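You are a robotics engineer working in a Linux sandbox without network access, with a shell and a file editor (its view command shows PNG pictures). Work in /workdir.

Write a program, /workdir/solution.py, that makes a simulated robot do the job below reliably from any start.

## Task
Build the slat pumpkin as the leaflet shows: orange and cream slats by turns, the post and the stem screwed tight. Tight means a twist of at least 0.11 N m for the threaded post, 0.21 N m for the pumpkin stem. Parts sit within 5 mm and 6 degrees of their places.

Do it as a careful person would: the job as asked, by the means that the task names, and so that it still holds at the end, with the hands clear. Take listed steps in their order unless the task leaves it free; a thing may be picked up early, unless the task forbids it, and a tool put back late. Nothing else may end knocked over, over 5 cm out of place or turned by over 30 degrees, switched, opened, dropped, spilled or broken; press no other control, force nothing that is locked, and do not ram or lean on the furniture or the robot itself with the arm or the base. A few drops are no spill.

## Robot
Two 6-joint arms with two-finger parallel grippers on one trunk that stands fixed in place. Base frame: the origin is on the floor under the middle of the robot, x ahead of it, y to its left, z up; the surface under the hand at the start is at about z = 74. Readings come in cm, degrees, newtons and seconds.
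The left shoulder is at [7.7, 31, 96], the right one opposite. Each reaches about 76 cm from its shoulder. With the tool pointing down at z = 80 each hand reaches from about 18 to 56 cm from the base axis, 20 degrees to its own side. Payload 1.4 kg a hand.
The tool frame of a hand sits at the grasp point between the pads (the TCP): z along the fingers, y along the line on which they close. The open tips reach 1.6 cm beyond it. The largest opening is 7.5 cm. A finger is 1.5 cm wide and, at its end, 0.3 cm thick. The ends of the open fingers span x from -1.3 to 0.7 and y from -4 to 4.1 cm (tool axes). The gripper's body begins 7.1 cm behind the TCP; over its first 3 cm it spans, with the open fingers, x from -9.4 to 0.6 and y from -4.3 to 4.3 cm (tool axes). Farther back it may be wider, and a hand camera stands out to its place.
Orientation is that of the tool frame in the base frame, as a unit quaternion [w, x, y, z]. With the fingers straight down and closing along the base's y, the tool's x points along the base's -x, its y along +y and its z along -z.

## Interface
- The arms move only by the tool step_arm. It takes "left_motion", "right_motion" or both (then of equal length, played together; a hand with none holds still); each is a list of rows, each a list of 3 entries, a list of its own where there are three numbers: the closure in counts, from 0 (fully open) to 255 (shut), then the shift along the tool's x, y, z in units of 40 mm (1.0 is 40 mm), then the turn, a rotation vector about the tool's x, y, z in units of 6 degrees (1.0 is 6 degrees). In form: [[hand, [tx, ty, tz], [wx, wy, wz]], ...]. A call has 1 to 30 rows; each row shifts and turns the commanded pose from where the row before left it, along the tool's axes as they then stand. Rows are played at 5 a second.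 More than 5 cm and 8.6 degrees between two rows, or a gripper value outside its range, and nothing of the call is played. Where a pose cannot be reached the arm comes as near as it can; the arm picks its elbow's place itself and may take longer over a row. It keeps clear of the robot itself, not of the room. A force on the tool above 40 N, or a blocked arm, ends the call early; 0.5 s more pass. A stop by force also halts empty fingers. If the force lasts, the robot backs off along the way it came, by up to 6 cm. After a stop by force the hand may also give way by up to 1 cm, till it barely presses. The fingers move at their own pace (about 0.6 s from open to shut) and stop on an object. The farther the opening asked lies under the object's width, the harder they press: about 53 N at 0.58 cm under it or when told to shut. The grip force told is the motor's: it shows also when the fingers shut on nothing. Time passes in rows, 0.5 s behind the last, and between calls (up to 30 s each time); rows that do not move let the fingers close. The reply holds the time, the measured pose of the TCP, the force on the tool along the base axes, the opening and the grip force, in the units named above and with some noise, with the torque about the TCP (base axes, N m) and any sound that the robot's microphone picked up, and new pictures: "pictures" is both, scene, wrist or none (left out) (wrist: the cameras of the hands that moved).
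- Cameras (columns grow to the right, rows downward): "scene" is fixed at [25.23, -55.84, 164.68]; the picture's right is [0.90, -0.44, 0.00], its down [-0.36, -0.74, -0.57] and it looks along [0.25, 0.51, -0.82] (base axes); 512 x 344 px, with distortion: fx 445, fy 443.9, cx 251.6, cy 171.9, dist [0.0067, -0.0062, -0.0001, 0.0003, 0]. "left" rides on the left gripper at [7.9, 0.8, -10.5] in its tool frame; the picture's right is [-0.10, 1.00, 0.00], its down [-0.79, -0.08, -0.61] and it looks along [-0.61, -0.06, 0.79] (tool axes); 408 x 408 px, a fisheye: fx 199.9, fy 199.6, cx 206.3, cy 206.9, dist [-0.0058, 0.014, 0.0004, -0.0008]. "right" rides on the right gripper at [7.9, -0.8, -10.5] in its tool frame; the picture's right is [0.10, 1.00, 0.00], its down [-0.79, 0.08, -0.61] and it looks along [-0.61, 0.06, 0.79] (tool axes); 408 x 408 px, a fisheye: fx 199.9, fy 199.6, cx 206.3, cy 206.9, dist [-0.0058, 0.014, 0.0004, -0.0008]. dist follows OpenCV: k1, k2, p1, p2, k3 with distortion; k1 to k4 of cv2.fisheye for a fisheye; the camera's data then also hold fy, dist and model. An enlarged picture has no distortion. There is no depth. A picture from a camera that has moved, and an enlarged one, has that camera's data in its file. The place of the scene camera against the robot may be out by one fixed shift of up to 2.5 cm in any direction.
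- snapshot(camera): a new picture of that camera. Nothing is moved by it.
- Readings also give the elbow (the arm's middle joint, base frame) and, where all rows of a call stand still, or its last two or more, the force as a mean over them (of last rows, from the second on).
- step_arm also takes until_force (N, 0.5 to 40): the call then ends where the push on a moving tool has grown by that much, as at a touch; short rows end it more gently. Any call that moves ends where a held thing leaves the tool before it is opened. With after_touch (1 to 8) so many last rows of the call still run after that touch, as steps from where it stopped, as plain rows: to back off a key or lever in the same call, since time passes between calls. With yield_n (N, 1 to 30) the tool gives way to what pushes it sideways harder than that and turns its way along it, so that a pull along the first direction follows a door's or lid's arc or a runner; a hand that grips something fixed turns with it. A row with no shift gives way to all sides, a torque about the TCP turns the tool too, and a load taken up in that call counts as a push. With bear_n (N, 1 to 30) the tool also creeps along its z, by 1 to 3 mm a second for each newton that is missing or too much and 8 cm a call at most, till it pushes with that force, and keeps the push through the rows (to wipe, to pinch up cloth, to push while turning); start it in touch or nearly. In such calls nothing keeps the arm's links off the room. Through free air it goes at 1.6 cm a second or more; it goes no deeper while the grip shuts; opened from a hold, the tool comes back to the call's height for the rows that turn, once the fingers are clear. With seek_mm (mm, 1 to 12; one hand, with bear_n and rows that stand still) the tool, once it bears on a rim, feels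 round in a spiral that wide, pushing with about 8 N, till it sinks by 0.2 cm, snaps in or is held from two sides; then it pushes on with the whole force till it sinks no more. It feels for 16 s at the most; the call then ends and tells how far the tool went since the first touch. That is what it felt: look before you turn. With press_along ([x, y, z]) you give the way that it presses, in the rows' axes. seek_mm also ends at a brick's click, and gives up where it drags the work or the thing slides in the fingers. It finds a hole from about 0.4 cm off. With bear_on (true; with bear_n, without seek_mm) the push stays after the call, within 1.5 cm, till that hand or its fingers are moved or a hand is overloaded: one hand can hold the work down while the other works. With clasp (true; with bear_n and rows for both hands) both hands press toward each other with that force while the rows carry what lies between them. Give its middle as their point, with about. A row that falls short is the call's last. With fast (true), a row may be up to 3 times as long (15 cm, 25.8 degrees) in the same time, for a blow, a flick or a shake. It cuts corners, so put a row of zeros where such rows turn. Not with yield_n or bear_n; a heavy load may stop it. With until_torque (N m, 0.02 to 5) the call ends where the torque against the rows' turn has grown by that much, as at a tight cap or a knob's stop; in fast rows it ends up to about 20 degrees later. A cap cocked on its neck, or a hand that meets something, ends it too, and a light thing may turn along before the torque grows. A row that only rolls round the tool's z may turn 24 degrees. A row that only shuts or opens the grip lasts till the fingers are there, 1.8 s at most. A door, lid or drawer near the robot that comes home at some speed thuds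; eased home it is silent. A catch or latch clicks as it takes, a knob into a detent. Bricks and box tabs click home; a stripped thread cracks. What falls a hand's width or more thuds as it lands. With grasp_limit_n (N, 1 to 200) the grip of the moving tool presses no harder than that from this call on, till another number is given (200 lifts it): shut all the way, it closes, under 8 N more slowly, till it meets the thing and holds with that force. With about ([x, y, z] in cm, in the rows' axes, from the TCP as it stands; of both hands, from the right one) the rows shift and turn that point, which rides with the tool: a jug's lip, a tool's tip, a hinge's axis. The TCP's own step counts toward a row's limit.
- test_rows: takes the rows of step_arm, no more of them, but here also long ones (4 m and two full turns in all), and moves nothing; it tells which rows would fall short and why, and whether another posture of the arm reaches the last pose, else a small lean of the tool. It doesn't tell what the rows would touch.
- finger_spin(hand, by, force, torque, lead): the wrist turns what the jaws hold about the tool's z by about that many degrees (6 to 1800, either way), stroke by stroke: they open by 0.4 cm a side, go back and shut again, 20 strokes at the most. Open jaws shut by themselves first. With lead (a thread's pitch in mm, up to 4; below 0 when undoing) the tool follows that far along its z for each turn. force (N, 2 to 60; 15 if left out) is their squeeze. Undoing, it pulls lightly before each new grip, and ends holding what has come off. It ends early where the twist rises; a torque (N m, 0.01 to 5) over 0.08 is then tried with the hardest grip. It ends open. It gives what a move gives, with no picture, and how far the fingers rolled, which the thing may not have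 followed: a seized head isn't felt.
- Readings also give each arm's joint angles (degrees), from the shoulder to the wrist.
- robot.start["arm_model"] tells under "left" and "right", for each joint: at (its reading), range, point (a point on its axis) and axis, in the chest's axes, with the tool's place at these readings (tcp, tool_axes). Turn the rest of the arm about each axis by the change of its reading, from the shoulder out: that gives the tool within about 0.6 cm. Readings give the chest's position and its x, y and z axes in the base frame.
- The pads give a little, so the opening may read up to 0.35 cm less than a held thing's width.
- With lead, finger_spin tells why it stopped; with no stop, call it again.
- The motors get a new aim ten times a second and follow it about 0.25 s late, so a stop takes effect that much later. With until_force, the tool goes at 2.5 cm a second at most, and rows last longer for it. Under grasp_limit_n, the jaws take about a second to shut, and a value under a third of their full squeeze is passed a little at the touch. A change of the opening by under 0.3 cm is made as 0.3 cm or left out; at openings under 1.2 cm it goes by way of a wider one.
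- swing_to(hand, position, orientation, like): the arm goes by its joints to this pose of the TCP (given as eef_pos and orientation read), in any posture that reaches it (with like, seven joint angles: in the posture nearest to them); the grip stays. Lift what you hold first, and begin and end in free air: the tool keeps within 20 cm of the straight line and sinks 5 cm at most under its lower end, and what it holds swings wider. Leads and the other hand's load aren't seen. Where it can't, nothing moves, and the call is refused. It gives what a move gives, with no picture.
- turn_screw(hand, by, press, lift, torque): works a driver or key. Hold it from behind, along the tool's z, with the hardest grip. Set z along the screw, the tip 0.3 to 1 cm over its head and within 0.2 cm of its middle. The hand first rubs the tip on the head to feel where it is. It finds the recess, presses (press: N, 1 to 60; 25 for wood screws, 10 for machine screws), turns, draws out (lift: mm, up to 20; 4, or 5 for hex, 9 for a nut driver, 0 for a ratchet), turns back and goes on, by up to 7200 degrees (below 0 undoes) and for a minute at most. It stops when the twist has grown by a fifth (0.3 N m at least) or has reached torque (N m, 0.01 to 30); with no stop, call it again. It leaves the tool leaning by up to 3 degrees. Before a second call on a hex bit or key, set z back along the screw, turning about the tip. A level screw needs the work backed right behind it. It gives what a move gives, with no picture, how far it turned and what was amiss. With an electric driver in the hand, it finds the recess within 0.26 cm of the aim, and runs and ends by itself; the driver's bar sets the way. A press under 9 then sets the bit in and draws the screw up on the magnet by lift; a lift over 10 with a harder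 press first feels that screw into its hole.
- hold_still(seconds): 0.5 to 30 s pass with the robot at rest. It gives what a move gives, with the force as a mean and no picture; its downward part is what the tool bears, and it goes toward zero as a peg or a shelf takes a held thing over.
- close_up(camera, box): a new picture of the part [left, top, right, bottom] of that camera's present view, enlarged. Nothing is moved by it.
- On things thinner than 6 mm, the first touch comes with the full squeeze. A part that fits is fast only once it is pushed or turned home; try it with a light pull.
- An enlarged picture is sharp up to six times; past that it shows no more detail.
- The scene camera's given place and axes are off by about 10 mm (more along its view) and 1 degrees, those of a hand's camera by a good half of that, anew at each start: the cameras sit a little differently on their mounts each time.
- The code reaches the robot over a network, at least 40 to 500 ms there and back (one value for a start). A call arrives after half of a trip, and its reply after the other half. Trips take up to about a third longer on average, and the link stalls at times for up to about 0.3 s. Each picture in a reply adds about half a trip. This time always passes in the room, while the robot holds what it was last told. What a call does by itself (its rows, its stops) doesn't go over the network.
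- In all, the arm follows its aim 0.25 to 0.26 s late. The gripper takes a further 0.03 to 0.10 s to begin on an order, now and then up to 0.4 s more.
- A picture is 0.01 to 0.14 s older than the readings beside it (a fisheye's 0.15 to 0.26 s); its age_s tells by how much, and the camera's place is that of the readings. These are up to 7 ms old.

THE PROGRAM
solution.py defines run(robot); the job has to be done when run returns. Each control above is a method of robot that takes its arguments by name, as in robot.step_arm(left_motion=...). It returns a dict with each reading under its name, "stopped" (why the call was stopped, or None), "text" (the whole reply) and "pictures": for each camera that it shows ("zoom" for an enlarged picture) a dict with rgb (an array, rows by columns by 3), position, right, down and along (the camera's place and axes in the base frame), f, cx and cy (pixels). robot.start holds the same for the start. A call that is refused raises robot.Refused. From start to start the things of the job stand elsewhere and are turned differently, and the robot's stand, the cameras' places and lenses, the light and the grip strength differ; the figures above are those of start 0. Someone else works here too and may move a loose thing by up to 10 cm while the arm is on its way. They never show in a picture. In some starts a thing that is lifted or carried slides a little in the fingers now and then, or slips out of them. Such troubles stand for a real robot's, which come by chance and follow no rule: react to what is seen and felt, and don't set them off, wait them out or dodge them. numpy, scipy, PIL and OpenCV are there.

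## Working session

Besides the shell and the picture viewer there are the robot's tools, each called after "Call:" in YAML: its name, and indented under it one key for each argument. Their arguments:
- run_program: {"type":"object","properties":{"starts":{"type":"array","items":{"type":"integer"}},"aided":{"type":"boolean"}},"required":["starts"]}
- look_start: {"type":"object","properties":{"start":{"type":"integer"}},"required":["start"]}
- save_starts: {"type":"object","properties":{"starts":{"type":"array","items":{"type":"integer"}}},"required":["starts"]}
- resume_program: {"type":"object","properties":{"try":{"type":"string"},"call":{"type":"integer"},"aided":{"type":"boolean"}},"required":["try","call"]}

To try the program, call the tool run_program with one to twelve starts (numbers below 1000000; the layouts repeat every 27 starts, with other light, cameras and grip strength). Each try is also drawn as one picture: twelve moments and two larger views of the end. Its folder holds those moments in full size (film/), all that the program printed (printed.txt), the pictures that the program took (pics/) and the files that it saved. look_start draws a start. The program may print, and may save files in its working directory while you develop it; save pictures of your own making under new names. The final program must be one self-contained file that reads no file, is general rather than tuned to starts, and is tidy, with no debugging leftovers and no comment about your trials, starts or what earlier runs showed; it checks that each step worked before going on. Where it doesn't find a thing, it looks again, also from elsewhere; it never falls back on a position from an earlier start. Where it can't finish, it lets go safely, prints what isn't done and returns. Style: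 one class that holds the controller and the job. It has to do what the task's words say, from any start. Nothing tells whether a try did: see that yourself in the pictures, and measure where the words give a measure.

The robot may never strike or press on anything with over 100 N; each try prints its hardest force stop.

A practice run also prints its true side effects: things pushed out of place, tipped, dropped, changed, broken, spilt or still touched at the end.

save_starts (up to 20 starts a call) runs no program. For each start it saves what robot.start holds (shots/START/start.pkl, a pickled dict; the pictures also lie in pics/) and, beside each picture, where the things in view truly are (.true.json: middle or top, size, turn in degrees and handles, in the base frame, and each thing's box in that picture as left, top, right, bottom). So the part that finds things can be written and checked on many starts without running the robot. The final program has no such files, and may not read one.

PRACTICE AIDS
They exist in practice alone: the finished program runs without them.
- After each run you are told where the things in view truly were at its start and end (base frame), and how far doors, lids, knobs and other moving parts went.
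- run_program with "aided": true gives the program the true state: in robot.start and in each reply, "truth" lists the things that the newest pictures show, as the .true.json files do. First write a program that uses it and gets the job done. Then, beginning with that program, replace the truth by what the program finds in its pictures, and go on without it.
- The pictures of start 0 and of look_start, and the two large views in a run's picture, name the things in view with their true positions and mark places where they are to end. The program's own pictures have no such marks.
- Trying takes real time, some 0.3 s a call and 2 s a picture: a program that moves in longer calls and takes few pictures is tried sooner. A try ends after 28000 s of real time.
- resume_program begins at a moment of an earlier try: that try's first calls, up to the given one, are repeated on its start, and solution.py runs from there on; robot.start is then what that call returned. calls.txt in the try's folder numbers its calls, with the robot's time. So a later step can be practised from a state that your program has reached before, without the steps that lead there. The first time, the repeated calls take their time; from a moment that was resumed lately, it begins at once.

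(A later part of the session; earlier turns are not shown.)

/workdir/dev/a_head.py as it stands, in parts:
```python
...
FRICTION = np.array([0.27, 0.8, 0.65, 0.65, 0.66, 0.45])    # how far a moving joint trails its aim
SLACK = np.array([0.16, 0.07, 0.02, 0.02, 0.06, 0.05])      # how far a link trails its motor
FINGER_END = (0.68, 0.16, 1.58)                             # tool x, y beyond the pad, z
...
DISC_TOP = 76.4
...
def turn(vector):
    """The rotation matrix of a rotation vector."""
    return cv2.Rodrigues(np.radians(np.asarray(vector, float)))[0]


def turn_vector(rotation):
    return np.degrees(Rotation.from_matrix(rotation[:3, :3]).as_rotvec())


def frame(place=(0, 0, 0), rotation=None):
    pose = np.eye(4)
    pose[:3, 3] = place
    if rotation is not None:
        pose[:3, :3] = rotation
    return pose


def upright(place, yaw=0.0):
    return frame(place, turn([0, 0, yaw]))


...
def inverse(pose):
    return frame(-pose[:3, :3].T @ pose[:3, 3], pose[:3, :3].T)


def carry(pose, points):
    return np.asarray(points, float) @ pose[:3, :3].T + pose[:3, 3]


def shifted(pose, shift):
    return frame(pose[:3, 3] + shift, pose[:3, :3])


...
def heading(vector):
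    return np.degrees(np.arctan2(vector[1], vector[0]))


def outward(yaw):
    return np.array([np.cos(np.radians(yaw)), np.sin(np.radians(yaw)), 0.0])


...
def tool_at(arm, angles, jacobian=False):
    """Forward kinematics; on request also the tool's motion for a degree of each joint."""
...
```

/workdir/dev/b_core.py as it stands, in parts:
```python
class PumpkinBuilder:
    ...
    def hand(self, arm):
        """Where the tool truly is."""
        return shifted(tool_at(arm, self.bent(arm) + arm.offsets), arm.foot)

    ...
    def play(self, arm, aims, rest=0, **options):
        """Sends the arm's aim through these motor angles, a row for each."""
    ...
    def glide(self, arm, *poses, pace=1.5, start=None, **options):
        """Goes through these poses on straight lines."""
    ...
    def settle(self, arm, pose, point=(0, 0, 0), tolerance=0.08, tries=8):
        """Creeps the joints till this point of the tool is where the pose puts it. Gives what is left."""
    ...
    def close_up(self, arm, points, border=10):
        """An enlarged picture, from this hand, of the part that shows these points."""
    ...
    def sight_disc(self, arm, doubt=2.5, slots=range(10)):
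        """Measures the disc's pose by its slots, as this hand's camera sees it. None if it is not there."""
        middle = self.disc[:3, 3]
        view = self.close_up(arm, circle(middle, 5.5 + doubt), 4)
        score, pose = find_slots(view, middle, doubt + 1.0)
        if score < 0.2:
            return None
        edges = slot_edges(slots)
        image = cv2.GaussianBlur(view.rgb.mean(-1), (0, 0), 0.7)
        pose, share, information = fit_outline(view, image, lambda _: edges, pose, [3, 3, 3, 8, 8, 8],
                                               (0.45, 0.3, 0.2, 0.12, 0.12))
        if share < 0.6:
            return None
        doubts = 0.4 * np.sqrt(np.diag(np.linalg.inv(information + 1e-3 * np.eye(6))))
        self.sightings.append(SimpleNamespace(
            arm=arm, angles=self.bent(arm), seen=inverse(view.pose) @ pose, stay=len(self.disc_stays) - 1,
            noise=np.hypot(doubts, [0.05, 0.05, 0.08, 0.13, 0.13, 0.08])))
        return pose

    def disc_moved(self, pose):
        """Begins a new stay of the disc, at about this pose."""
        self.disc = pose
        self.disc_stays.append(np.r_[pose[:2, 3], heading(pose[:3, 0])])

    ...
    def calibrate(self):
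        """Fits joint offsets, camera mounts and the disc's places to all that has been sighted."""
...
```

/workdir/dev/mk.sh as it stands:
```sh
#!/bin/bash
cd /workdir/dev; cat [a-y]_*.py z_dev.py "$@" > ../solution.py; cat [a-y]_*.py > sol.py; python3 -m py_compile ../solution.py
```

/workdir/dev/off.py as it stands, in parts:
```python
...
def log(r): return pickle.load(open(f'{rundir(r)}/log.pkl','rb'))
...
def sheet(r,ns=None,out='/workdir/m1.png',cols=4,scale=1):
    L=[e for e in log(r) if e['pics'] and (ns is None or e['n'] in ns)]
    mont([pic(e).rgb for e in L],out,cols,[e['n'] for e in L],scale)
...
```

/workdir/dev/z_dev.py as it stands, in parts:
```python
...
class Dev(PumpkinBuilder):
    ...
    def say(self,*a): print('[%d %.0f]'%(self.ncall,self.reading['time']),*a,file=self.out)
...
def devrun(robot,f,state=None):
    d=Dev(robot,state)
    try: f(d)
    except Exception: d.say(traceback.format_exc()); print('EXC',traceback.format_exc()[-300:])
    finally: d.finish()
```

```bash
cd /workdir/dev; python3 - <<'E'
s=open('a_head.py').read()
s=s.replace("SLACK = np","STIFFNESS = np.array([1.4, 1.4, 1.4, 0.175, 0.175, 0.175])  # N m for a degree between aim and motor\nSLACK = np")
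open('a_head.py','w').write(s)
s=open('b_core.py').read()
s=s.replace("if share < 0.6:","if share < 0.45:")
open('b_core.py','w').write(s)
E
cat > e13.py <<'E'
def load(arm,point,force):
    pose,J=tool_at(arm,arm.motors,True); lever=pose[:3,:3]@point
    return (np.degrees(J[:3]).T+np.cross(J[3:].T,lever))@force/100/STIFFNESS
def job(d):
    arm=d.left; o=d.right; held=d.held@frame([-4.1,0,1.3]); tab=carry(held,[2.58,0,-1.3])
    for trial,(r0,t0) in enumerate([(0,-0.15),(0,-0.3),(-0.1,0),(0.1,-0.15),(0,0.1),(0,-0.45)]):
        if trial: d.disc_moved(d.disc); d.say(d.sight_disc(o,0.5) is not None); d.calibrate(); d.say('disc',d.disc[:3,3],heading(d.disc[:3,0]))
        az=heading(d.disc[:3,0])+36; slot=upright(d.disc[:3,3]+3.7*outward(az),az)
        def at(r,t,h,lean=4,tilt=-3): return slot@frame([r,t,h],turn([tilt,lean,0]))@frame([-2.58,0,1.3])@inverse(held)
        def rep(tag):
            S=inverse(slot)@d.hand(arm)@held; r=d.reading; d.say(tag,'tab',carry(S,[2.58,0,-1.3]),'rot',turn_vector(S),r['left_force'],r['left_width'])
        look=lambda: d.close_up(o,carry(slot,[[-2.5,0,-1],[2.5,0,2],[-2.5,0,2],[2.5,0,-1]]),2)
        d.say('TRIAL',r0,t0)
        d.glide(arm,at(r0,t0,0.9)); d.settle(arm,at(r0,t0,0.6),point=tab,tolerance=0.1,tries=4); rep('s')
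        d.glide(arm,at(r0,t0,-0.2),pace=0.2,rest=1); rep('touch'); base=arm.aim.copy()
        def push(f,n):
            goal=base+load(arm,tab,slot[:3,:3]@f); a=arm.aim
            d.play(arm,[a+(goal-a)*(k+1)/n for k in range(n)],rest=1); rep(f)
        push([0,0,-3],3); 
        for f in ([0,1.5,-3],[0,2.5,-3],[0,3.2,-3]):
            push(f,4)
            if carry(d.hand(arm),tab)[2]<DISC_TOP-0.3: break
        look()
        push([0,0,-5],3)
        for f in ([2,0,-5],[-2,0,-5]):
            if carry(d.hand(arm),tab)[2]<DISC_TOP-0.3: break
            push(f,4)
        d.glide(arm,shifted(d.hand(arm),[0,0,1.8]),pace=0.5); rep('up')
def run(robot): devrun(robot,job,('017_start3',312))
E
./mk.sh e13.py
```

```text
(no output)
```

Call:
resume_program:
  try: "017_start3"
  call: 312
  aided: true

```text
start 3: the program ran to its end; ended at 666 s after 87 calls; force stops 0; side effects: pk slat6 is still touched; picture: runs/018_start3/film.png
truly, at the start (base frame, cm): slotted disc middle [49.1, -3.8, 75.8], turned -23.0 degrees; orange pumpkin slat middle [50.5, 28.7, 81.7], turned 0.0 degrees; cream pumpkin slat middle [50.5, 24.6, 81.7], turned 0.0 degrees; orange pumpkin slat middle [50.5, -26.4, 81.7], turned 0.0 degrees; cream pumpkin slat middle [50.5, 16.4, 81.7], turned 0.0 degrees; orange pumpkin slat middle [50.5, 20.5, 81.7], turned 0.0 degrees; cream pumpkin slat middle [50.5, -22.3, 81.7], turned 0.0 degrees; orange pumpkin slat middle [50.5, 12.3, 81.7], turned 0.0 degrees; cream pumpkin slat middle [50.5, -38.7, 81.7], turned 0.0 degrees; orange pumpkin slat middle [50.5, -34.6, 81.7], turned 0.0 degrees; cream pumpkin slat middle [50.5, -30.5, 81.7], turned 0.0 degrees; leaf cap middle [63.0, -24.6, 75.1], turned -63.0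 degrees; threaded post middle [62.5, 15.0, 82.2], turned -90.0 degrees; pumpkin stem middle [65.1, -13.3, 76.4], turned -94.0 degrees; bow tie joiner middle [45.5, 41.9, 75.6], turned -90.0 degrees; bow tie joiner middle [45.5, 48.3, 75.6], turned -90.0 degrees
truly, at the end (base frame, cm): slotted disc middle [32.2, -0.8, 75.8], turned -51.0 degrees; orange pumpkin slat middle [50.5, 28.7, 81.7], turned 0.0 degrees; cream pumpkin slat middle [50.5, 24.6, 81.7], turned 0.0 degrees; orange pumpkin slat middle [50.5, -26.4, 81.7], turned 0.0 degrees; cream pumpkin slat middle [50.5, 16.4, 81.7], turned 0.0 degrees; orange pumpkin slat middle [50.5, 20.5, 81.7], turned 0.0 degrees; cream pumpkin slat middle [50.5, -22.3, 81.7], turned 0.0 degrees; orange pumpkin slat middle [37.7, -2.1, 83.1], turned -15.0 degrees; cream pumpkin slat middle [50.5, -38.7, 81.7], turned 0.0 degrees; orange pumpkin slat middle [50.5, -34.6, 81.7], turned 0.0 degrees; cream pumpkin slat middle [50.5, -30.5, 81.7], turned 0.0 degrees; leaf cap middle [63.0, -24.6, 75.1], turned -63.0 degrees; threaded post middle [32.2, -0.8, 84.1], turned -117.0 degrees; pumpkin stem middle [65.1, -13.3, 76.4], turned -94.0 degrees; leaflet middle [81.8, -2.6, 87.3], turned -89.0 degrees
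```

```bash
cd /workdir/dev; python3 -c "
from off import *
L=[e for e in log('018') if e['pics'] and e['kw']['box'][2]-e['kw']['box'][0]<75]
sheet('018',[e['n'] for e in L],cols=3)";  grep -v 'taken\|True' ../runs/018*/out.txt | cut -c1-200
```

```text
[312 552] TRIAL 0 -0.15
[317 558] s tab [ 0.29 -0.01  0.25] rot [-2.93  3.75  0.32] [2.1, -2.8, -1.0] 0.5
[318 560] touch tab [ 0.34 -0.13  0.18] rot [-3.2   3.35  0.01] [4.5, -3.3, 7.9] 0.5
[319 562] [0, 0, -3] tab [ 0.29 -0.08  0.08] rot [-3.02  3.25 -0.16] [2.0, -0.2, 7.3] 0.5
[320 564] [0, 1.5, -3] tab [0.34 0.11 0.07] rot [-2.79  3.15 -0.33] [3.6, -2.8, 9.4] 0.5
[321 566] [0, 2.5, -3] tab [0.35 0.37 0.04] rot [-2.54  3.14 -0.43] [0.1, -0.3, 7.5] 0.5
[322 568] [0, 3.2, -3] tab [0.35 0.52 0.01] rot [-2.28  3.14 -0.48] [-0.2, -1.1, 7.2] 0.5
[324 570] [0, 0, -5] tab [0.3  0.12 0.01] rot [-2.57  3.04 -0.69] [-1.2, 2.0, 7.8] 0.5
[325 572] [2, 0, -5] tab [0.5  0.26 0.03] rot [-2.41  2.73 -0.52] [-2.1, 2.1, 8.3] 0.5
[326 573]    > left hand out of reach, approached as far as the arm can: row 4 (row 4: the arm would meet the other arm; short by 1.0 cm and 2.0 degrees)
[326 573] [-2, 0, -5] tab [0.26 0.02 0.02] rot [-2.69  3.09 -0.75] [-1.9, 2.0, 8.4] 0.5
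[327 575] up tab [-0.89  0.49  0.31] rot [-1.52  5.24 -0.44] [-5.4, 4.2, -1.7] 0.5
[328 575] disc [32.5  -1.07 76.4 ] -51.34013616617111
[328 575] TRIAL 0 -0.3
[333 583] s tab [-0.54  0.04 -0.02] rot [-2.33  5.09  0.04] [-3.3, 2.4, -1.9] 0.5
[334 585] touch tab [-0.5   0.13 -0.18] rot [-2.62  4.52  0.27] [4.3, -1.8, 10.7] 0.5
[335 586]    > left hand out of reach, approached as far as the arm can: row 2 (row 2: the arm would meet the other arm; short by 0.3 cm and 1.0 degrees)
[335 586] [0, 0, -3] tab [-0.51  0.14 -0.21] rot [-2.6   4.55  0.24] [2.3, -0.2, 9.6] 0.5
[336 588]    > left hand out of reach, approached as far as the arm can: row 1 (row 1: the arm would meet the other arm; short by 0.4 cm and 1.0 degrees)
[336 588] [0, 1.5, -3] tab [-0.52  0.14 -0.21] rot [-2.59  4.55  0.24] [3.3, -1.1, 9.5] 0.5
[337 589]    > left hand out of reach, approached as far as the arm can: row 1 (row 1: the arm would meet the other arm; short by 0.6 cm and 1.0 degrees)
[337 589] [0, 2.5, -3] tab [-0.52  0.14 -0.21] rot [-2.59  4.55  0.24] [2.8, -0.4, 11.1] 0.5
[338 590]    > left hand out of reach, approached as far as the arm can: row 1 (row 1: the arm would meet the other arm; short by 0.7 cm and 2.0 degrees)
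[338 590] [0, 3.2, -3] tab [-0.51  0.13 -0.21] rot [-2.6   4.55  0.23] [3.7, -0.8, 10.2] 0.5
[340 591]    > left hand out of reach, approached as far as the arm can: row 1 (row 1: the arm would meet the other arm; short by 0.4 cm and 1.0 degrees)
[340 591] [0, 0, -5] tab [-0.51  0.13 -0.21] rot [-2.6   4.55  0.23] [2.8, -1.2, 10.4] 0.5
[341 592]    > left hand out of reach, approached as far as the arm can: row 1 (row 1: the arm would meet the other arm; short by 0.4 cm and 1.0 degrees)
[341 592] [2, 0, -5] tab [-0.51  0.13 -0.21] rot [-2.6   4.55  0.23] [2.3, -0.3, 9.5] 0.5
[342 593]    > left hand out of reach, approached as far as the arm can: row 1 (row 1: the arm would meet the other arm; short by 0.7 cm and 1.0 degrees)
[342 593] [-2, 0, -5] tab [-0.51  0.13 -0.21] rot [-2.6   4.55  0.23] [1.7, -0.9, 9.8] 0.5
[343 595] up tab [-0.89  0.16  0.32] rot [-2.32  4.99  0.12] [-4.0, 4.2, -1.1] 0.5
[344 595] disc [32.32 -0.98 76.4 ] -51.25959226476971
[344 595] TRIAL -0.1 0
[349 603] s tab [-0.48  0.21  0.27] rot [-2.59  4.65  0.04] [-2.5, 2.7, -1.0] 0.5
[350 604]    > left hand out of reach, approached as far as the arm can: row 1 (row 1: the arm would meet the other arm; short by 0.4 cm and 0.0 degrees)
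[350 604] touch tab [-0.36  0.23 -0.1 ] rot [-2.58  4.41  0.28] [5.9, -4.4, 12.1] 0.5
[351 606]    > left hand out of reach, approached as far as the arm can: row 1 (row 1: the arm would meet the other arm; short by 0.3 cm and 1.0 degrees)
[351 606] [0, 0, -3] tab [-0.39  0.21 -0.13] rot [-2.55  4.45  0.24] [4.1, -2.3, 10.9] 0.5
[352 606]    > left hand out of reach, approached as far as the arm can: row 1 (row 1: the arm would meet the other arm; short by 0.4 cm and 1.0 degrees)
[352 606] [0, 1.5, -3] tab [-0.41  0.23 -0.15] rot [-2.5   4.48  0.21] [0.7, 2.2, 9.9] 0.5
[353 608]    > left hand out of reach, approached as far as the arm can: row 1 (row 1: the arm would meet the other arm; short by 0.7 cm and 2.0 degrees)
[353 608] [0, 2.5, -3] tab [-0.41  0.23 -0.14] rot [-2.53  4.49  0.21] [-0.6, 1.6, 9.6] 0.5
[354 609]    > left hand out of reach, approached as far as the arm can: row 1 (row 1: the arm would meet the other arm; short by 0.8 cm and 2.0 degrees)
[354 609] [0, 3.2, -3] tab [-0.41  0.23 -0.15] rot [-2.52  4.5   0.21] [-1.3, 1.7, 9.7] 0.5
[356 610]    > left hand out of reach, approached as far as the arm can: row 1 (row 1: the arm would meet the other arm; short by 0.6 cm and 1.0 degrees)
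[356 610] [0, 0, -5] tab [-0.41  0.22 -0.15] rot [-2.53  4.49  0.21] [-0.4, 1.9, 9.5] 0.5
[357 612]    > left hand out of reach, approached as far as the arm can: row 2 (row 2: the arm would meet the other arm; short by 0.4 cm and 1.0 degrees)
[357 612] [2, 0, -5] tab [-0.39  0.29 -0.17] rot [-2.44  4.49  0.4 ] [1.4, -1.0, 11.5] 0.5
[358 613]    > left hand out of reach, approached as far as the arm can: row 1 (row 1: the arm would meet the other arm; short by 0.8 cm and 2.0 degrees)
[358 613] [-2, 0, -5] tab [-0.39  0.29 -0.17] rot [-2.44  4.49  0.4 ] [2.1, -0.5, 12.6] 0.5
[359 614] up tab [-0.65  0.23 -0.09] rot [-1.95  5.29  0.15] [-3.8, 4.0, -1.6] 0.5
[360 614] disc [32.27 -0.94 76.4 ] -51.190710750937505
[360 614] TRIAL 0.1 -0.15
[365 623] s tab [-0.33  0.15 -0.09] rot [-2.25  5.05 -0.05] [3.5, -1.4, 3.9] 0.5
[366 624] touch tab [-0.31  0.2  -0.25] rot [-2.53  4.41  0.27] [3.0, -1.3, 10.1] 0.5
[367 625]    > left hand out of reach, approached as far as the arm can: row 2 (row 2: the arm would meet the other arm; short by 0.4 cm and 1.0 degrees)
[367 625] [0, 0, -3] tab [-0.31  0.2  -0.29] rot [-2.55  4.36  0.26] [1.5, 0.7, 10.6] 0.5
[368 626]    > left hand out of reach, approached as far as the arm can: row 1 (row 1: the arm would meet the other arm; short by 0.3 cm and 1.0 degrees)
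[368 626] [0, 1.5, -3] tab [-0.31  0.19 -0.28] rot [-2.55  4.35  0.25] [0.2, 1.6, 11.3] 0.5
[369 627]    > left hand out of reach, approached as far as the arm can: row 1 (row 1: the arm would meet the other arm; short by 0.5 cm and 1.0 degrees)
[369 627] [0, 2.5, -3] tab [-0.31  0.19 -0.28] rot [-2.55  4.35  0.25] [1.1, 0.6, 11.1] 0.5
[370 628]    > left hand out of reach, approached as far as the arm can: row 1 (row 1: the arm would meet the other arm; short by 0.7 cm and 2.0 degrees)
[370 628] [0, 3.2, -3] tab [-0.31  0.19 -0.29] rot [-2.55  4.35  0.25] [-0.3, 0.4, 10.5] 0.5
[372 630]    > left hand out of reach, approached as far as the arm can: row 1 (row 1: the arm would meet the other arm; short by 0.4 cm and 0.0 degrees)
[372 630] [0, 0, -5] tab [-0.31  0.19 -0.29] rot [-2.55  4.35  0.25] [1.0, 0.4, 9.9] 0.5
[373 631]    > left hand out of reach, approached as far as the arm can: row 1 (row 1: the arm would meet the other arm; short by 0.5 cm and 1.0 degrees)
[373 631] [2, 0, -5] tab [-0.31  0.19 -0.29] rot [-2.55  4.35  0.25] [0.8, -0.2, 11.4] 0.5
[374 632]    > left hand out of reach, approached as far as the arm can: row 1 (row 1: the arm would meet the other arm; short by 0.7 cm and 1.0 degrees)
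[374 632] [-2, 0, -5] tab [-0.31  0.19 -0.29] rot [-2.55  4.35  0.25] [1.7, 0.9, 10.7] 0.5
[375 634] up tab [-0.46  0.22 -0.02] rot [-2.23  4.63  0.18] [-5.3, 4.3, -0.3] 0.5
[376 634] disc [32.25 -0.93 76.4 ] -51.14964191272678
[376 634] TRIAL 0 0.1
[381 642] s tab [-0.29  0.25 -0.05] rot [-2.71  4.8   0.15] [0.5, -0.8, -0.4] 0.5
[382 644] touch tab [-0.15  0.21 -0.3 ] rot [-2.9   4.05 -0.01] [4.1, -3.4, 11.5] 0.5
[383 646]    > left hand out of reach, approached as far as the arm can: row 3 (row 3: the arm would meet the other arm; short by 0.4 cm and 1.0 degrees)
[383 646] [0, 0, -3] tab [-0.15  0.23 -0.35] rot [-2.92  3.86 -0.06] [-0.6, 1.8, 10.8] 0.5
[384 647]    > left hand out of reach, approached as far as the arm can: row 1 (row 1: the arm would meet the other arm; short by 0.4 cm and 1.0 degrees)
[384 647] [0, 1.5, -3] tab [-0.15  0.25 -0.35] rot [-2.91  3.85 -0.12] [0.4, 0.4, 11.1] 0.5
[386 648]    > left hand out of reach, approached as far as the arm can: row 1 (row 1: the arm would meet the other arm; short by 0.5 cm and 1.0 degrees)
[386 648] [0, 0, -5] tab [-0.15  0.25 -0.35] rot [-2.91  3.85 -0.12] [0.8, 1.2, 11.4] 0.5
[387 650] up tab [-0.31  0.15 -0.2 ] rot [-2.54  4.27 -0.19] [-3.2, 4.1, -0.8] 0.5
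[388 650] disc [32.25 -0.95 76.4 ] -51.138631651216876
[388 650] TRIAL 0 -0.45
[393 658] s tab [-0.21  0.01 -0.16] rot [-1.89  4.44 -0.01] [0.7, 2.9, 2.4] 0.5
[394 660] touch tab [-0.12 -0.04 -0.37] rot [-1.88  4.06 -0.08] [3.9, -2.3, 12.3] 0.5
[395 661]    > left hand out of reach, approached as far as the arm can: row 2 (row 2: the arm would meet the other arm; short by 0.4 cm and 1.0 degrees)
[395 661] [0, 0, -3] tab [-0.11 -0.04 -0.38] rot [-1.89  4.04 -0.08] [4.5, -3.0, 12.1] 0.5
[396 663]    > left hand out of reach, approached as far as the arm can: row 2 (row 2: the arm would meet the other arm; short by 0.4 cm and 1.0 degrees)
[396 663] [0, 1.5, -3] tab [-0.11 -0.   -0.38] rot [-1.89  3.88 -0.07] [2.3, -0.4, 10.4] 0.5
[398 664]    > left hand out of reach, approached as far as the arm can: row 1 (row 1: the arm would meet the other arm; short by 0.4 cm and 1.0 degrees)
[398 664] [0, 0, -5] tab [-0.13 -0.01 -0.39] rot [-1.95  3.92 -0.07] [3.3, -2.0, 11.0] 0.5
[399 666] up tab [-0.15  0.25 -0.2 ] rot [-1.77  4.08  0.2 ] [-3.0, 3.2, -1.1] 0.5
```

View /workdir/m1.png

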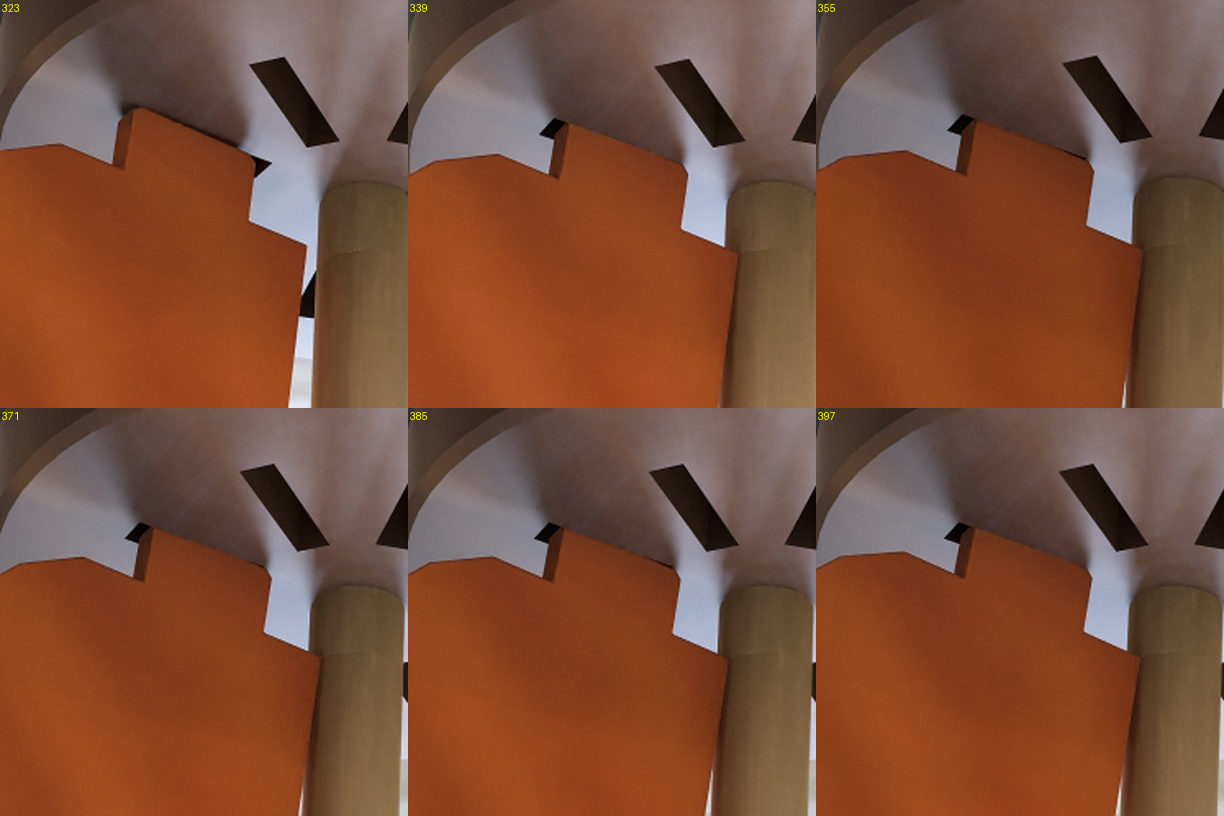

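```bash
cd /workdir; ls; ls dev runs; cat dev/a_head.py
```

```text
__pycache__
dev
m1.png
m2.png
mont.py
pics
runs
shots
solution.py
start0
dev:
005_start24.pkl
005_start6.pkl
a_head.py
b_core.py
base.py
e1.py
e10.py
e11.py
e12.py
e13.py
e2.py
e3.py
e4.py
e5.py
e6.py
e7.py
e8.py
e9.py
mk.sh
off.py
p_prep.txt
sh.sh
sol.py
t1.py
t10.py
t11.py
t12.py
t13.py
t14.py
t15.py
t16.py
t2.py
t3.py
t4.py
t5.py
t6.py
t7.py
t8.py
t9.py
vis.py
z_dev.py

runs:
003_start15
003_start18
004_start26
005_start24
005_start6
006_start24
006_start6
007_start26
008_start1
008_start2
008_start26
008_start3
008_start4
009_start3
010_start3
011_start3
012_start3
013_start3
014_start3
015_start3
016_start3
016_start7
017_start3
018_start3
"""Builds the slat pumpkin: disc, post, five orange slats, five cream slats, leaf cap, stem.

Lengths are in cm and angles in degrees. Poses are 4 x 4 matrices in the base frame.
"""
from types import SimpleNamespace

import cv2
import numpy as np
from scipy.optimize import least_squares
from scipy.spatial.transform import Rotation

# The arms.
JOINTS = [0, 1, 3, 4, 5, 6]                                 # the real ones among the seven readings
FRICTION = np.array([0.27, 0.8, 0.65, 0.65, 0.66, 0.45])    # how far a moving joint trails its aim
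STIFFNESS = np.array([1.4, 1.4, 1.4, 0.175, 0.175, 0.175])  # N m for a degree between aim and motor
SLACK = np.array([0.16, 0.07, 0.02, 0.02, 0.06, 0.05])      # how far a link trails its motor
FINGER_END = (0.68, 0.16, 1.58)                             # tool x, y beyond the pad, z
CAMERA_PLACE = (7.92, 0.75, -10.46)                         # on the left hand; the right is mirrored
UP = np.array([0.0, 0.0, 1.0])

# The kit.
TABLE = 74.0
DISC_TOP = 76.4
DISC_RADIUS = 7.4
SLOT_INNER, SLOT_OUTER, SLOT_WIDTH = 2.38, 5.02, 0.64
WORK_SPOT = np.array([32.5, 0.0, DISC_TOP])


class Trouble(Exception):
    """A step that could not be done."""


def turn(vector):
    """The rotation matrix of a rotation vector."""
    return cv2.Rodrigues(np.radians(np.asarray(vector, float)))[0]


def turn_vector(rotation):
    return np.degrees(Rotation.from_matrix(rotation[:3, :3]).as_rotvec())


def frame(place=(0, 0, 0), rotation=None):
    pose = np.eye(4)
    pose[:3, 3] = place
    if rotation is not None:
        pose[:3, :3] = rotation
    return pose


def upright(place, yaw=0.0):
    return frame(place, turn([0, 0, yaw]))


def tool_pose(place, yaw, pitch):
    """Fingers down, leaning forward by pitch, with the camera looking along the heading yaw."""
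    return frame(place, turn([0, 0, yaw]) @ turn([0, -pitch, 0]) @ np.diag([-1.0, 1.0, -1.0]))


def inverse(pose):
    return frame(-pose[:3, :3].T @ pose[:3, 3], pose[:3, :3].T)


def carry(pose, points):
    return np.asarray(points, float) @ pose[:3, :3].T + pose[:3, 3]


def shifted(pose, shift):
    return frame(pose[:3, 3] + shift, pose[:3, :3])


def turned(pose, vector, pivot):
    """The pose turned about a point; both are given in the base frame."""
    rotation = turn(vector)
    return frame(pivot + rotation @ (pose[:3, 3] - pivot), rotation @ pose[:3, :3])


def nudged(pose, step):
    """The pose after a small shift and turn along its own axes."""
    return pose @ frame(step[:3], turn(step[3:]))


def gap(pose, goal):
    """The shift and the turn that lead from one pose to another, along the base axes."""
    return np.r_[goal[:3, 3] - pose[:3, 3], turn_vector(goal[:3, :3] @ pose[:3, :3].T)]


def heading(vector):
    return np.degrees(np.arctan2(vector[1], vector[0]))


def outward(yaw):
    return np.array([np.cos(np.radians(yaw)), np.sin(np.radians(yaw)), 0.0])


def wrap(angle, period=360.0):
    return (angle + period / 2) % period - period / 2


def length(vector):
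    return float(np.linalg.norm(vector))


def circle(middle, radius, count=16):
    return np.asarray(middle, float) + radius * np.array([outward(a) for a in np.arange(count) * 360 / count])


def tool_at(arm, angles, jacobian=False):
    """Forward kinematics; on request also the tool's motion for a degree of each joint."""
    rotation, shift, axes, points = np.eye(3), np.zeros(3), [], []
    for axis, point, change in zip(arm.axes, arm.points, angles - arm.rest):
        axes.append(rotation @ axis)
        points.append(rotation @ point + shift)
        rotation = rotation @ turn(axis * change)
        shift = points[-1] - rotation @ point
    pose = frame(shift, rotation) @ arm.rest_pose
    if not jacobian:
        return pose
    axes = np.array(axes)
    return pose, np.vstack([np.radians(np.cross(axes, pose[:3, 3] - np.array(points))).T, axes.T])


def angles_for(arm, goal, near):
    """Inverse kinematics; None where the pose is out of the arm's reach."""
    angles = np.array(near, float)
    for _ in range(40):
        pose, jacobian = tool_at(arm, angles, True)
        miss = gap(pose, goal)
        if np.abs(miss).max() < 1e-3:
            return angles
        step = np.linalg.solve(jacobian.T @ jacobian + 1e-4 * np.eye(6), jacobian.T @ miss)
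        angles += step * min(1.0, 20 / np.abs(step).max())
        angles[2] = max(angles[2], 14.0)
    return None


def droop(arm, angles):
    """How far the hand's weight bends the two wrist joints past their motors."""
    pose, jacobian = tool_at(arm, angles, True)
    lever = pose[:3, :3] @ [-3.9, 0.0, -12.0]
    sinking = -(np.degrees(jacobian[2]) + np.cross(jacobian[3:].T, lever)[:, 2])
    torque = 0.12 * sinking
    return np.array([0, 0, 0, 0.43, 0, 0]) * torque + np.array([0, 0, 0, 0.25, 0.16, 0]) * np.tanh(torque / 0.1)


def make_view(picture, pose=None):
    """A picture with its lens and the pose of its camera."""
    if pose is None:
        axes = np.array([picture['right'], picture['down'], picture['along']], float).T
        pose = frame(picture['position'], Rotation.from_matrix(axes).as_matrix())
    return SimpleNamespace(
        rgb=np.asarray(picture['rgb'], np.float32), pose=pose, model=picture.get('model'),
        focal=np.array([picture['f'], picture.get('fy', picture['f'])], float),
        centre=np.array([picture['cx'], picture['cy']], float),
        bend=np.array(picture.get('dist', [0, 0, 0, 0]), float))


def project(view, points):
    local = (np.asarray(points, float) - view.pose[:3, 3]) @ view.pose[:3, :3]
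    k = view.bend
    if view.model == 'fisheye':
        aside = np.hypot(local[..., :1], local[..., 1:2]) + 1e-9
        angle = np.arctan2(aside, local[..., 2:])
        a = angle ** 2
        flat = local[..., :2] / aside * angle * (1 + a * (k[0] + a * (k[1] + a * (k[2] + a * k[3]))))
    else:
        flat = local[..., :2] / np.maximum(local[..., 2:], 1e-3)
        a = np.minimum((flat ** 2).sum(-1, keepdims=True), 2.0)
        flat = flat * (1 + a * (k[0] + a * k[1]))
    return flat * view.focal + view.centre


def in_picture(view, pixels, margin=2):
    height, width = view.rgb.shape[:2]
    inside = ((pixels >= margin) & (pixels <= [width - 1 - margin, height - 1 - margin])).all(-1)
    if view.model == 'fisheye':
        inside &= np.linalg.norm(pixels - view.centre, axis=-1) < 1.08 * view.focal[0]
    return inside


def sample(image, pixels):
    flat = pixels.reshape(-1, 2).astype(np.float32)
    padded = np.vstack([flat, np.zeros((-len(flat) % 1024, 2), np.float32)]).reshape(-1, 1024, 2)
    values = cv2.remap(image, padded[..., 0], padded[..., 1], cv2.INTER_LINEAR, borderMode=cv2.BORDER_REPLICATE)
    return values.reshape((-1,) + image.shape[2:])[:len(flat)].reshape(pixels.shape[:-1] + image.shape[2:])


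def level_grid(middle, half, step):
    """A square of points on a level plane, x along the rows and y along the columns."""
    marks = np.arange(-round(half / step), round(half / step) + 1) * step
    x, y = np.meshgrid(marks, marks, indexing='ij')
    return np.asarray(middle, float) + np.stack([x, y, 0 * x], -1)


def slot_pattern(yaw, step, scale):
    grid = level_grid([0, 0, 0], 6.0, step) / scale
    radius = np.hypot(grid[..., 0], grid[..., 1])
    off = np.radians(wrap(np.degrees(np.arctan2(grid[..., 1], grid[..., 0])) - yaw, 36))
    along, across = radius * np.cos(off), np.abs(radius * np.sin(off))
    slots = (along > SLOT_INNER) & (along < SLOT_OUTER) & (across < SLOT_WIDTH / 2 + 0.03)
    slots = cv2.GaussianBlur(slots.astype(np.float32), (0, 0), 0.12 / step)
    face = (radius > 1.2) & (radius < 5.9)
    return ((slots - slots[face].mean()) * face).astype(np.float32)


def find_slots(view, middle, half, step=0.12):
    """Searches a level square for the disc's ten dark slots. Gives a score and the disc's pose."""
    grid = level_grid(middle, half + 6.0, step)
    pixels = project(view, grid)
    grey = sample(view.rgb.mean(-1), pixels)
    kernel = cv2.getStructuringElement(cv2.MORPH_ELLIPSE, (int(1.4 / step) | 1,) * 2)
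    dark = np.clip(1 - (grey + 3) / (cv2.morphologyEx(grey, cv2.MORPH_CLOSE, kernel) + 3), 0, 0.6)
    dark = (dark * in_picture(view, pixels)).astype(np.float32)
    best, eye = (-1.0, None), view.pose[:3, 3]
    for scale in (0.93, 1.0, 1.07):
        for yaw in np.arange(0.0, 36.0, 3.0):
            pattern = slot_pattern(yaw, step, scale)
            match = cv2.matchTemplate(dark, pattern, cv2.TM_CCORR) / np.maximum(pattern, 0).sum()
            row, column = np.unravel_index(match.argmax(), match.shape)
            if match[row, column] > best[0]:
                place = grid[row + len(pattern) // 2, column + len(pattern) // 2]
                best = float(match[row, column]), upright(eye + (place - eye) / scale, yaw)
    return best


def slot_edges(slots):
    """Points on the rims of these slots, each with the way out of the slot and the way along the rim."""
    points, normals = [], []
    for slot in slots:
        rotation = turn([0, 0, 36 * slot])
        for along in np.linspace(SLOT_INNER + 0.25, SLOT_OUTER - 0.25, 7):
            for side in (1, -1):
                points.append(rotation @ [along, side * SLOT_WIDTH / 2, 0])
                normals.append(rotation @ [0, side, 0])
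        for across in (-0.13, 0.0, 0.13):
            for along, side in ((SLOT_INNER, -1), (SLOT_OUTER, 1)):
                points.append(rotation @ [along, across, 0])
                normals.append(rotation @ [side, 0, 0])
    return np.array(points), np.array(normals), np.cross(normals, UP)


def trace_edges(view, image, points, normals, tangents, reach):
    """Finds the nearest step in the image beside each point of an outline.

    A grey image has to grow brighter along the normal; in a colour image any step counts.
    Gives the pixels found, the outline's normals in the picture and the steps' heights.
    """
    pixels = project(view, points)
    along = project(view, points + 0.01 * tangents) - pixels
    along /= np.linalg.norm(along, axis=1, keepdims=True) + 1e-12
    across = np.c_[-along[:, 1], along[:, 0]]
    across *= np.where(((project(view, points + 0.01 * normals) - pixels) * across).sum(1) < 0, -1, 1)[:, None]
    marks = np.arange(-reach - 1, reach + 1.01, 0.5)
    spots = (pixels[:, None, None] + marks[None, :, None, None] * across[:, None, None]
             + np.array([-1.0, 0.0, 1.0])[None, None, :, None] * along[:, None, None])
    profile = sample(image, spots).mean(2)
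    steps = profile[:, 2:] - profile[:, :-2]
    if steps.ndim == 3:
        steps = np.linalg.norm(steps, axis=2)
    marks = marks[1:-1]
    peak = np.clip((steps * np.exp(-0.5 * (marks / (1.2 * reach)) ** 2)).argmax(1), 1, len(marks) - 2)
    before, height, after = (steps[np.arange(len(peak)), peak + k] for k in (-1, 0, 1))
    offset = marks[peak] + 0.5 * np.clip(0.5 * (before - after) / np.minimum(before - 2 * height + after, -1e-6), -1, 1)
    return pixels + offset[:, None] * across, across, np.maximum(height, 0) * in_picture(view, pixels, 4)


def fit_outline(view, image, outline, guess, spread, reaches):
    """Fits a thing's pose to the edges in a picture.

    outline(pose) gives points, normals and tangents in the thing's frame. spread tells how far
    the pose may be from the guess, as a shift along and a turn about the thing's own axes.
    Gives the pose, the share of points that lie on an edge and the pose's information matrix.
    """
    spread = np.asarray(spread, float)
    change, share, information = np.zeros(6), 0.0, np.zeros((6, 6))
    for reach in reaches:
        pose = nudged(guess, change)
        points, normals, tangents = outline(pose)
        if len(points) < 6:
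            return pose, 0.0, information
        placed = carry(pose, points)
        scale = view.focal[0] / np.median(np.linalg.norm(placed - view.pose[:3, 3], axis=1))
        reach = max(2, round(reach * scale))
        found, across, height = trace_edges(
            view, image, placed, normals @ pose[:3, :3].T, tangents @ pose[:3, :3].T, reach)
        seen = in_picture(view, found, 4)
        if seen.sum() < 6:
            return pose, 0.0, information
        trust = np.clip(height / (np.percentile(height[seen], 60) + 1e-6), 0, 1) ** 2

        def misses(step):
            return ((project(view, carry(nudged(guess, step), points)) - found) * across).sum(1)

        for _ in range(4):
            miss = misses(change)
            jacobian = np.array([(misses(change + 1e-3 * e) - miss) / 1e-3 for e in np.eye(6)]).T
            weight = trust / (1 + (miss / max(0.5, reach / 4)) ** 2)
            information = jacobian.T @ (jacobian * weight[:, None])
            change = change - np.linalg.solve(information + np.diag(spread ** -2),
                                              jacobian.T @ (weight * miss) + change / spread ** 2)
        share = float(((np.abs(misses(change)) < 1.0) & (trust > 0.05))[seen].mean() * min(1, 2 * seen.mean()))
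    return nudged(guess, change), share, information


def finger_ends(view):
    """The pixels of the two open fingers' ends in an enlarged picture, or None."""
    grey = cv2.GaussianBlur(view.rgb.mean(-1), (0, 0), 0.8)[:200]
    grey = cv2.resize(grey, None, fx=4, fy=4, interpolation=cv2.INTER_CUBIC)
    ends = []
    for start in (0, grey.shape[1] // 2):
        half = grey[:, start:start + grey.shape[1] // 2]
        finger, ground = np.percentile(half[-80:], 5), np.median(half[:half.shape[0] // 2])
        if ground < 1.25 * finger:
            return None
        _, labels, stats, _ = cv2.connectedComponentsWithStats((half < (finger + ground) / 2).astype(np.uint8))
        rows, columns = np.nonzero(labels == 1 + stats[1:, cv2.CC_STAT_AREA].argmax())
        end = rows < rows.min() + 12
        if rows.min() == 0 or np.ptp(columns[end]) > 80:
            return None
        ends.append([(start + columns[end].mean() + 0.5) / 4 - 0.5, (rows.min() + 0.5) / 4 - 0.5])
    return np.array(ends)
```

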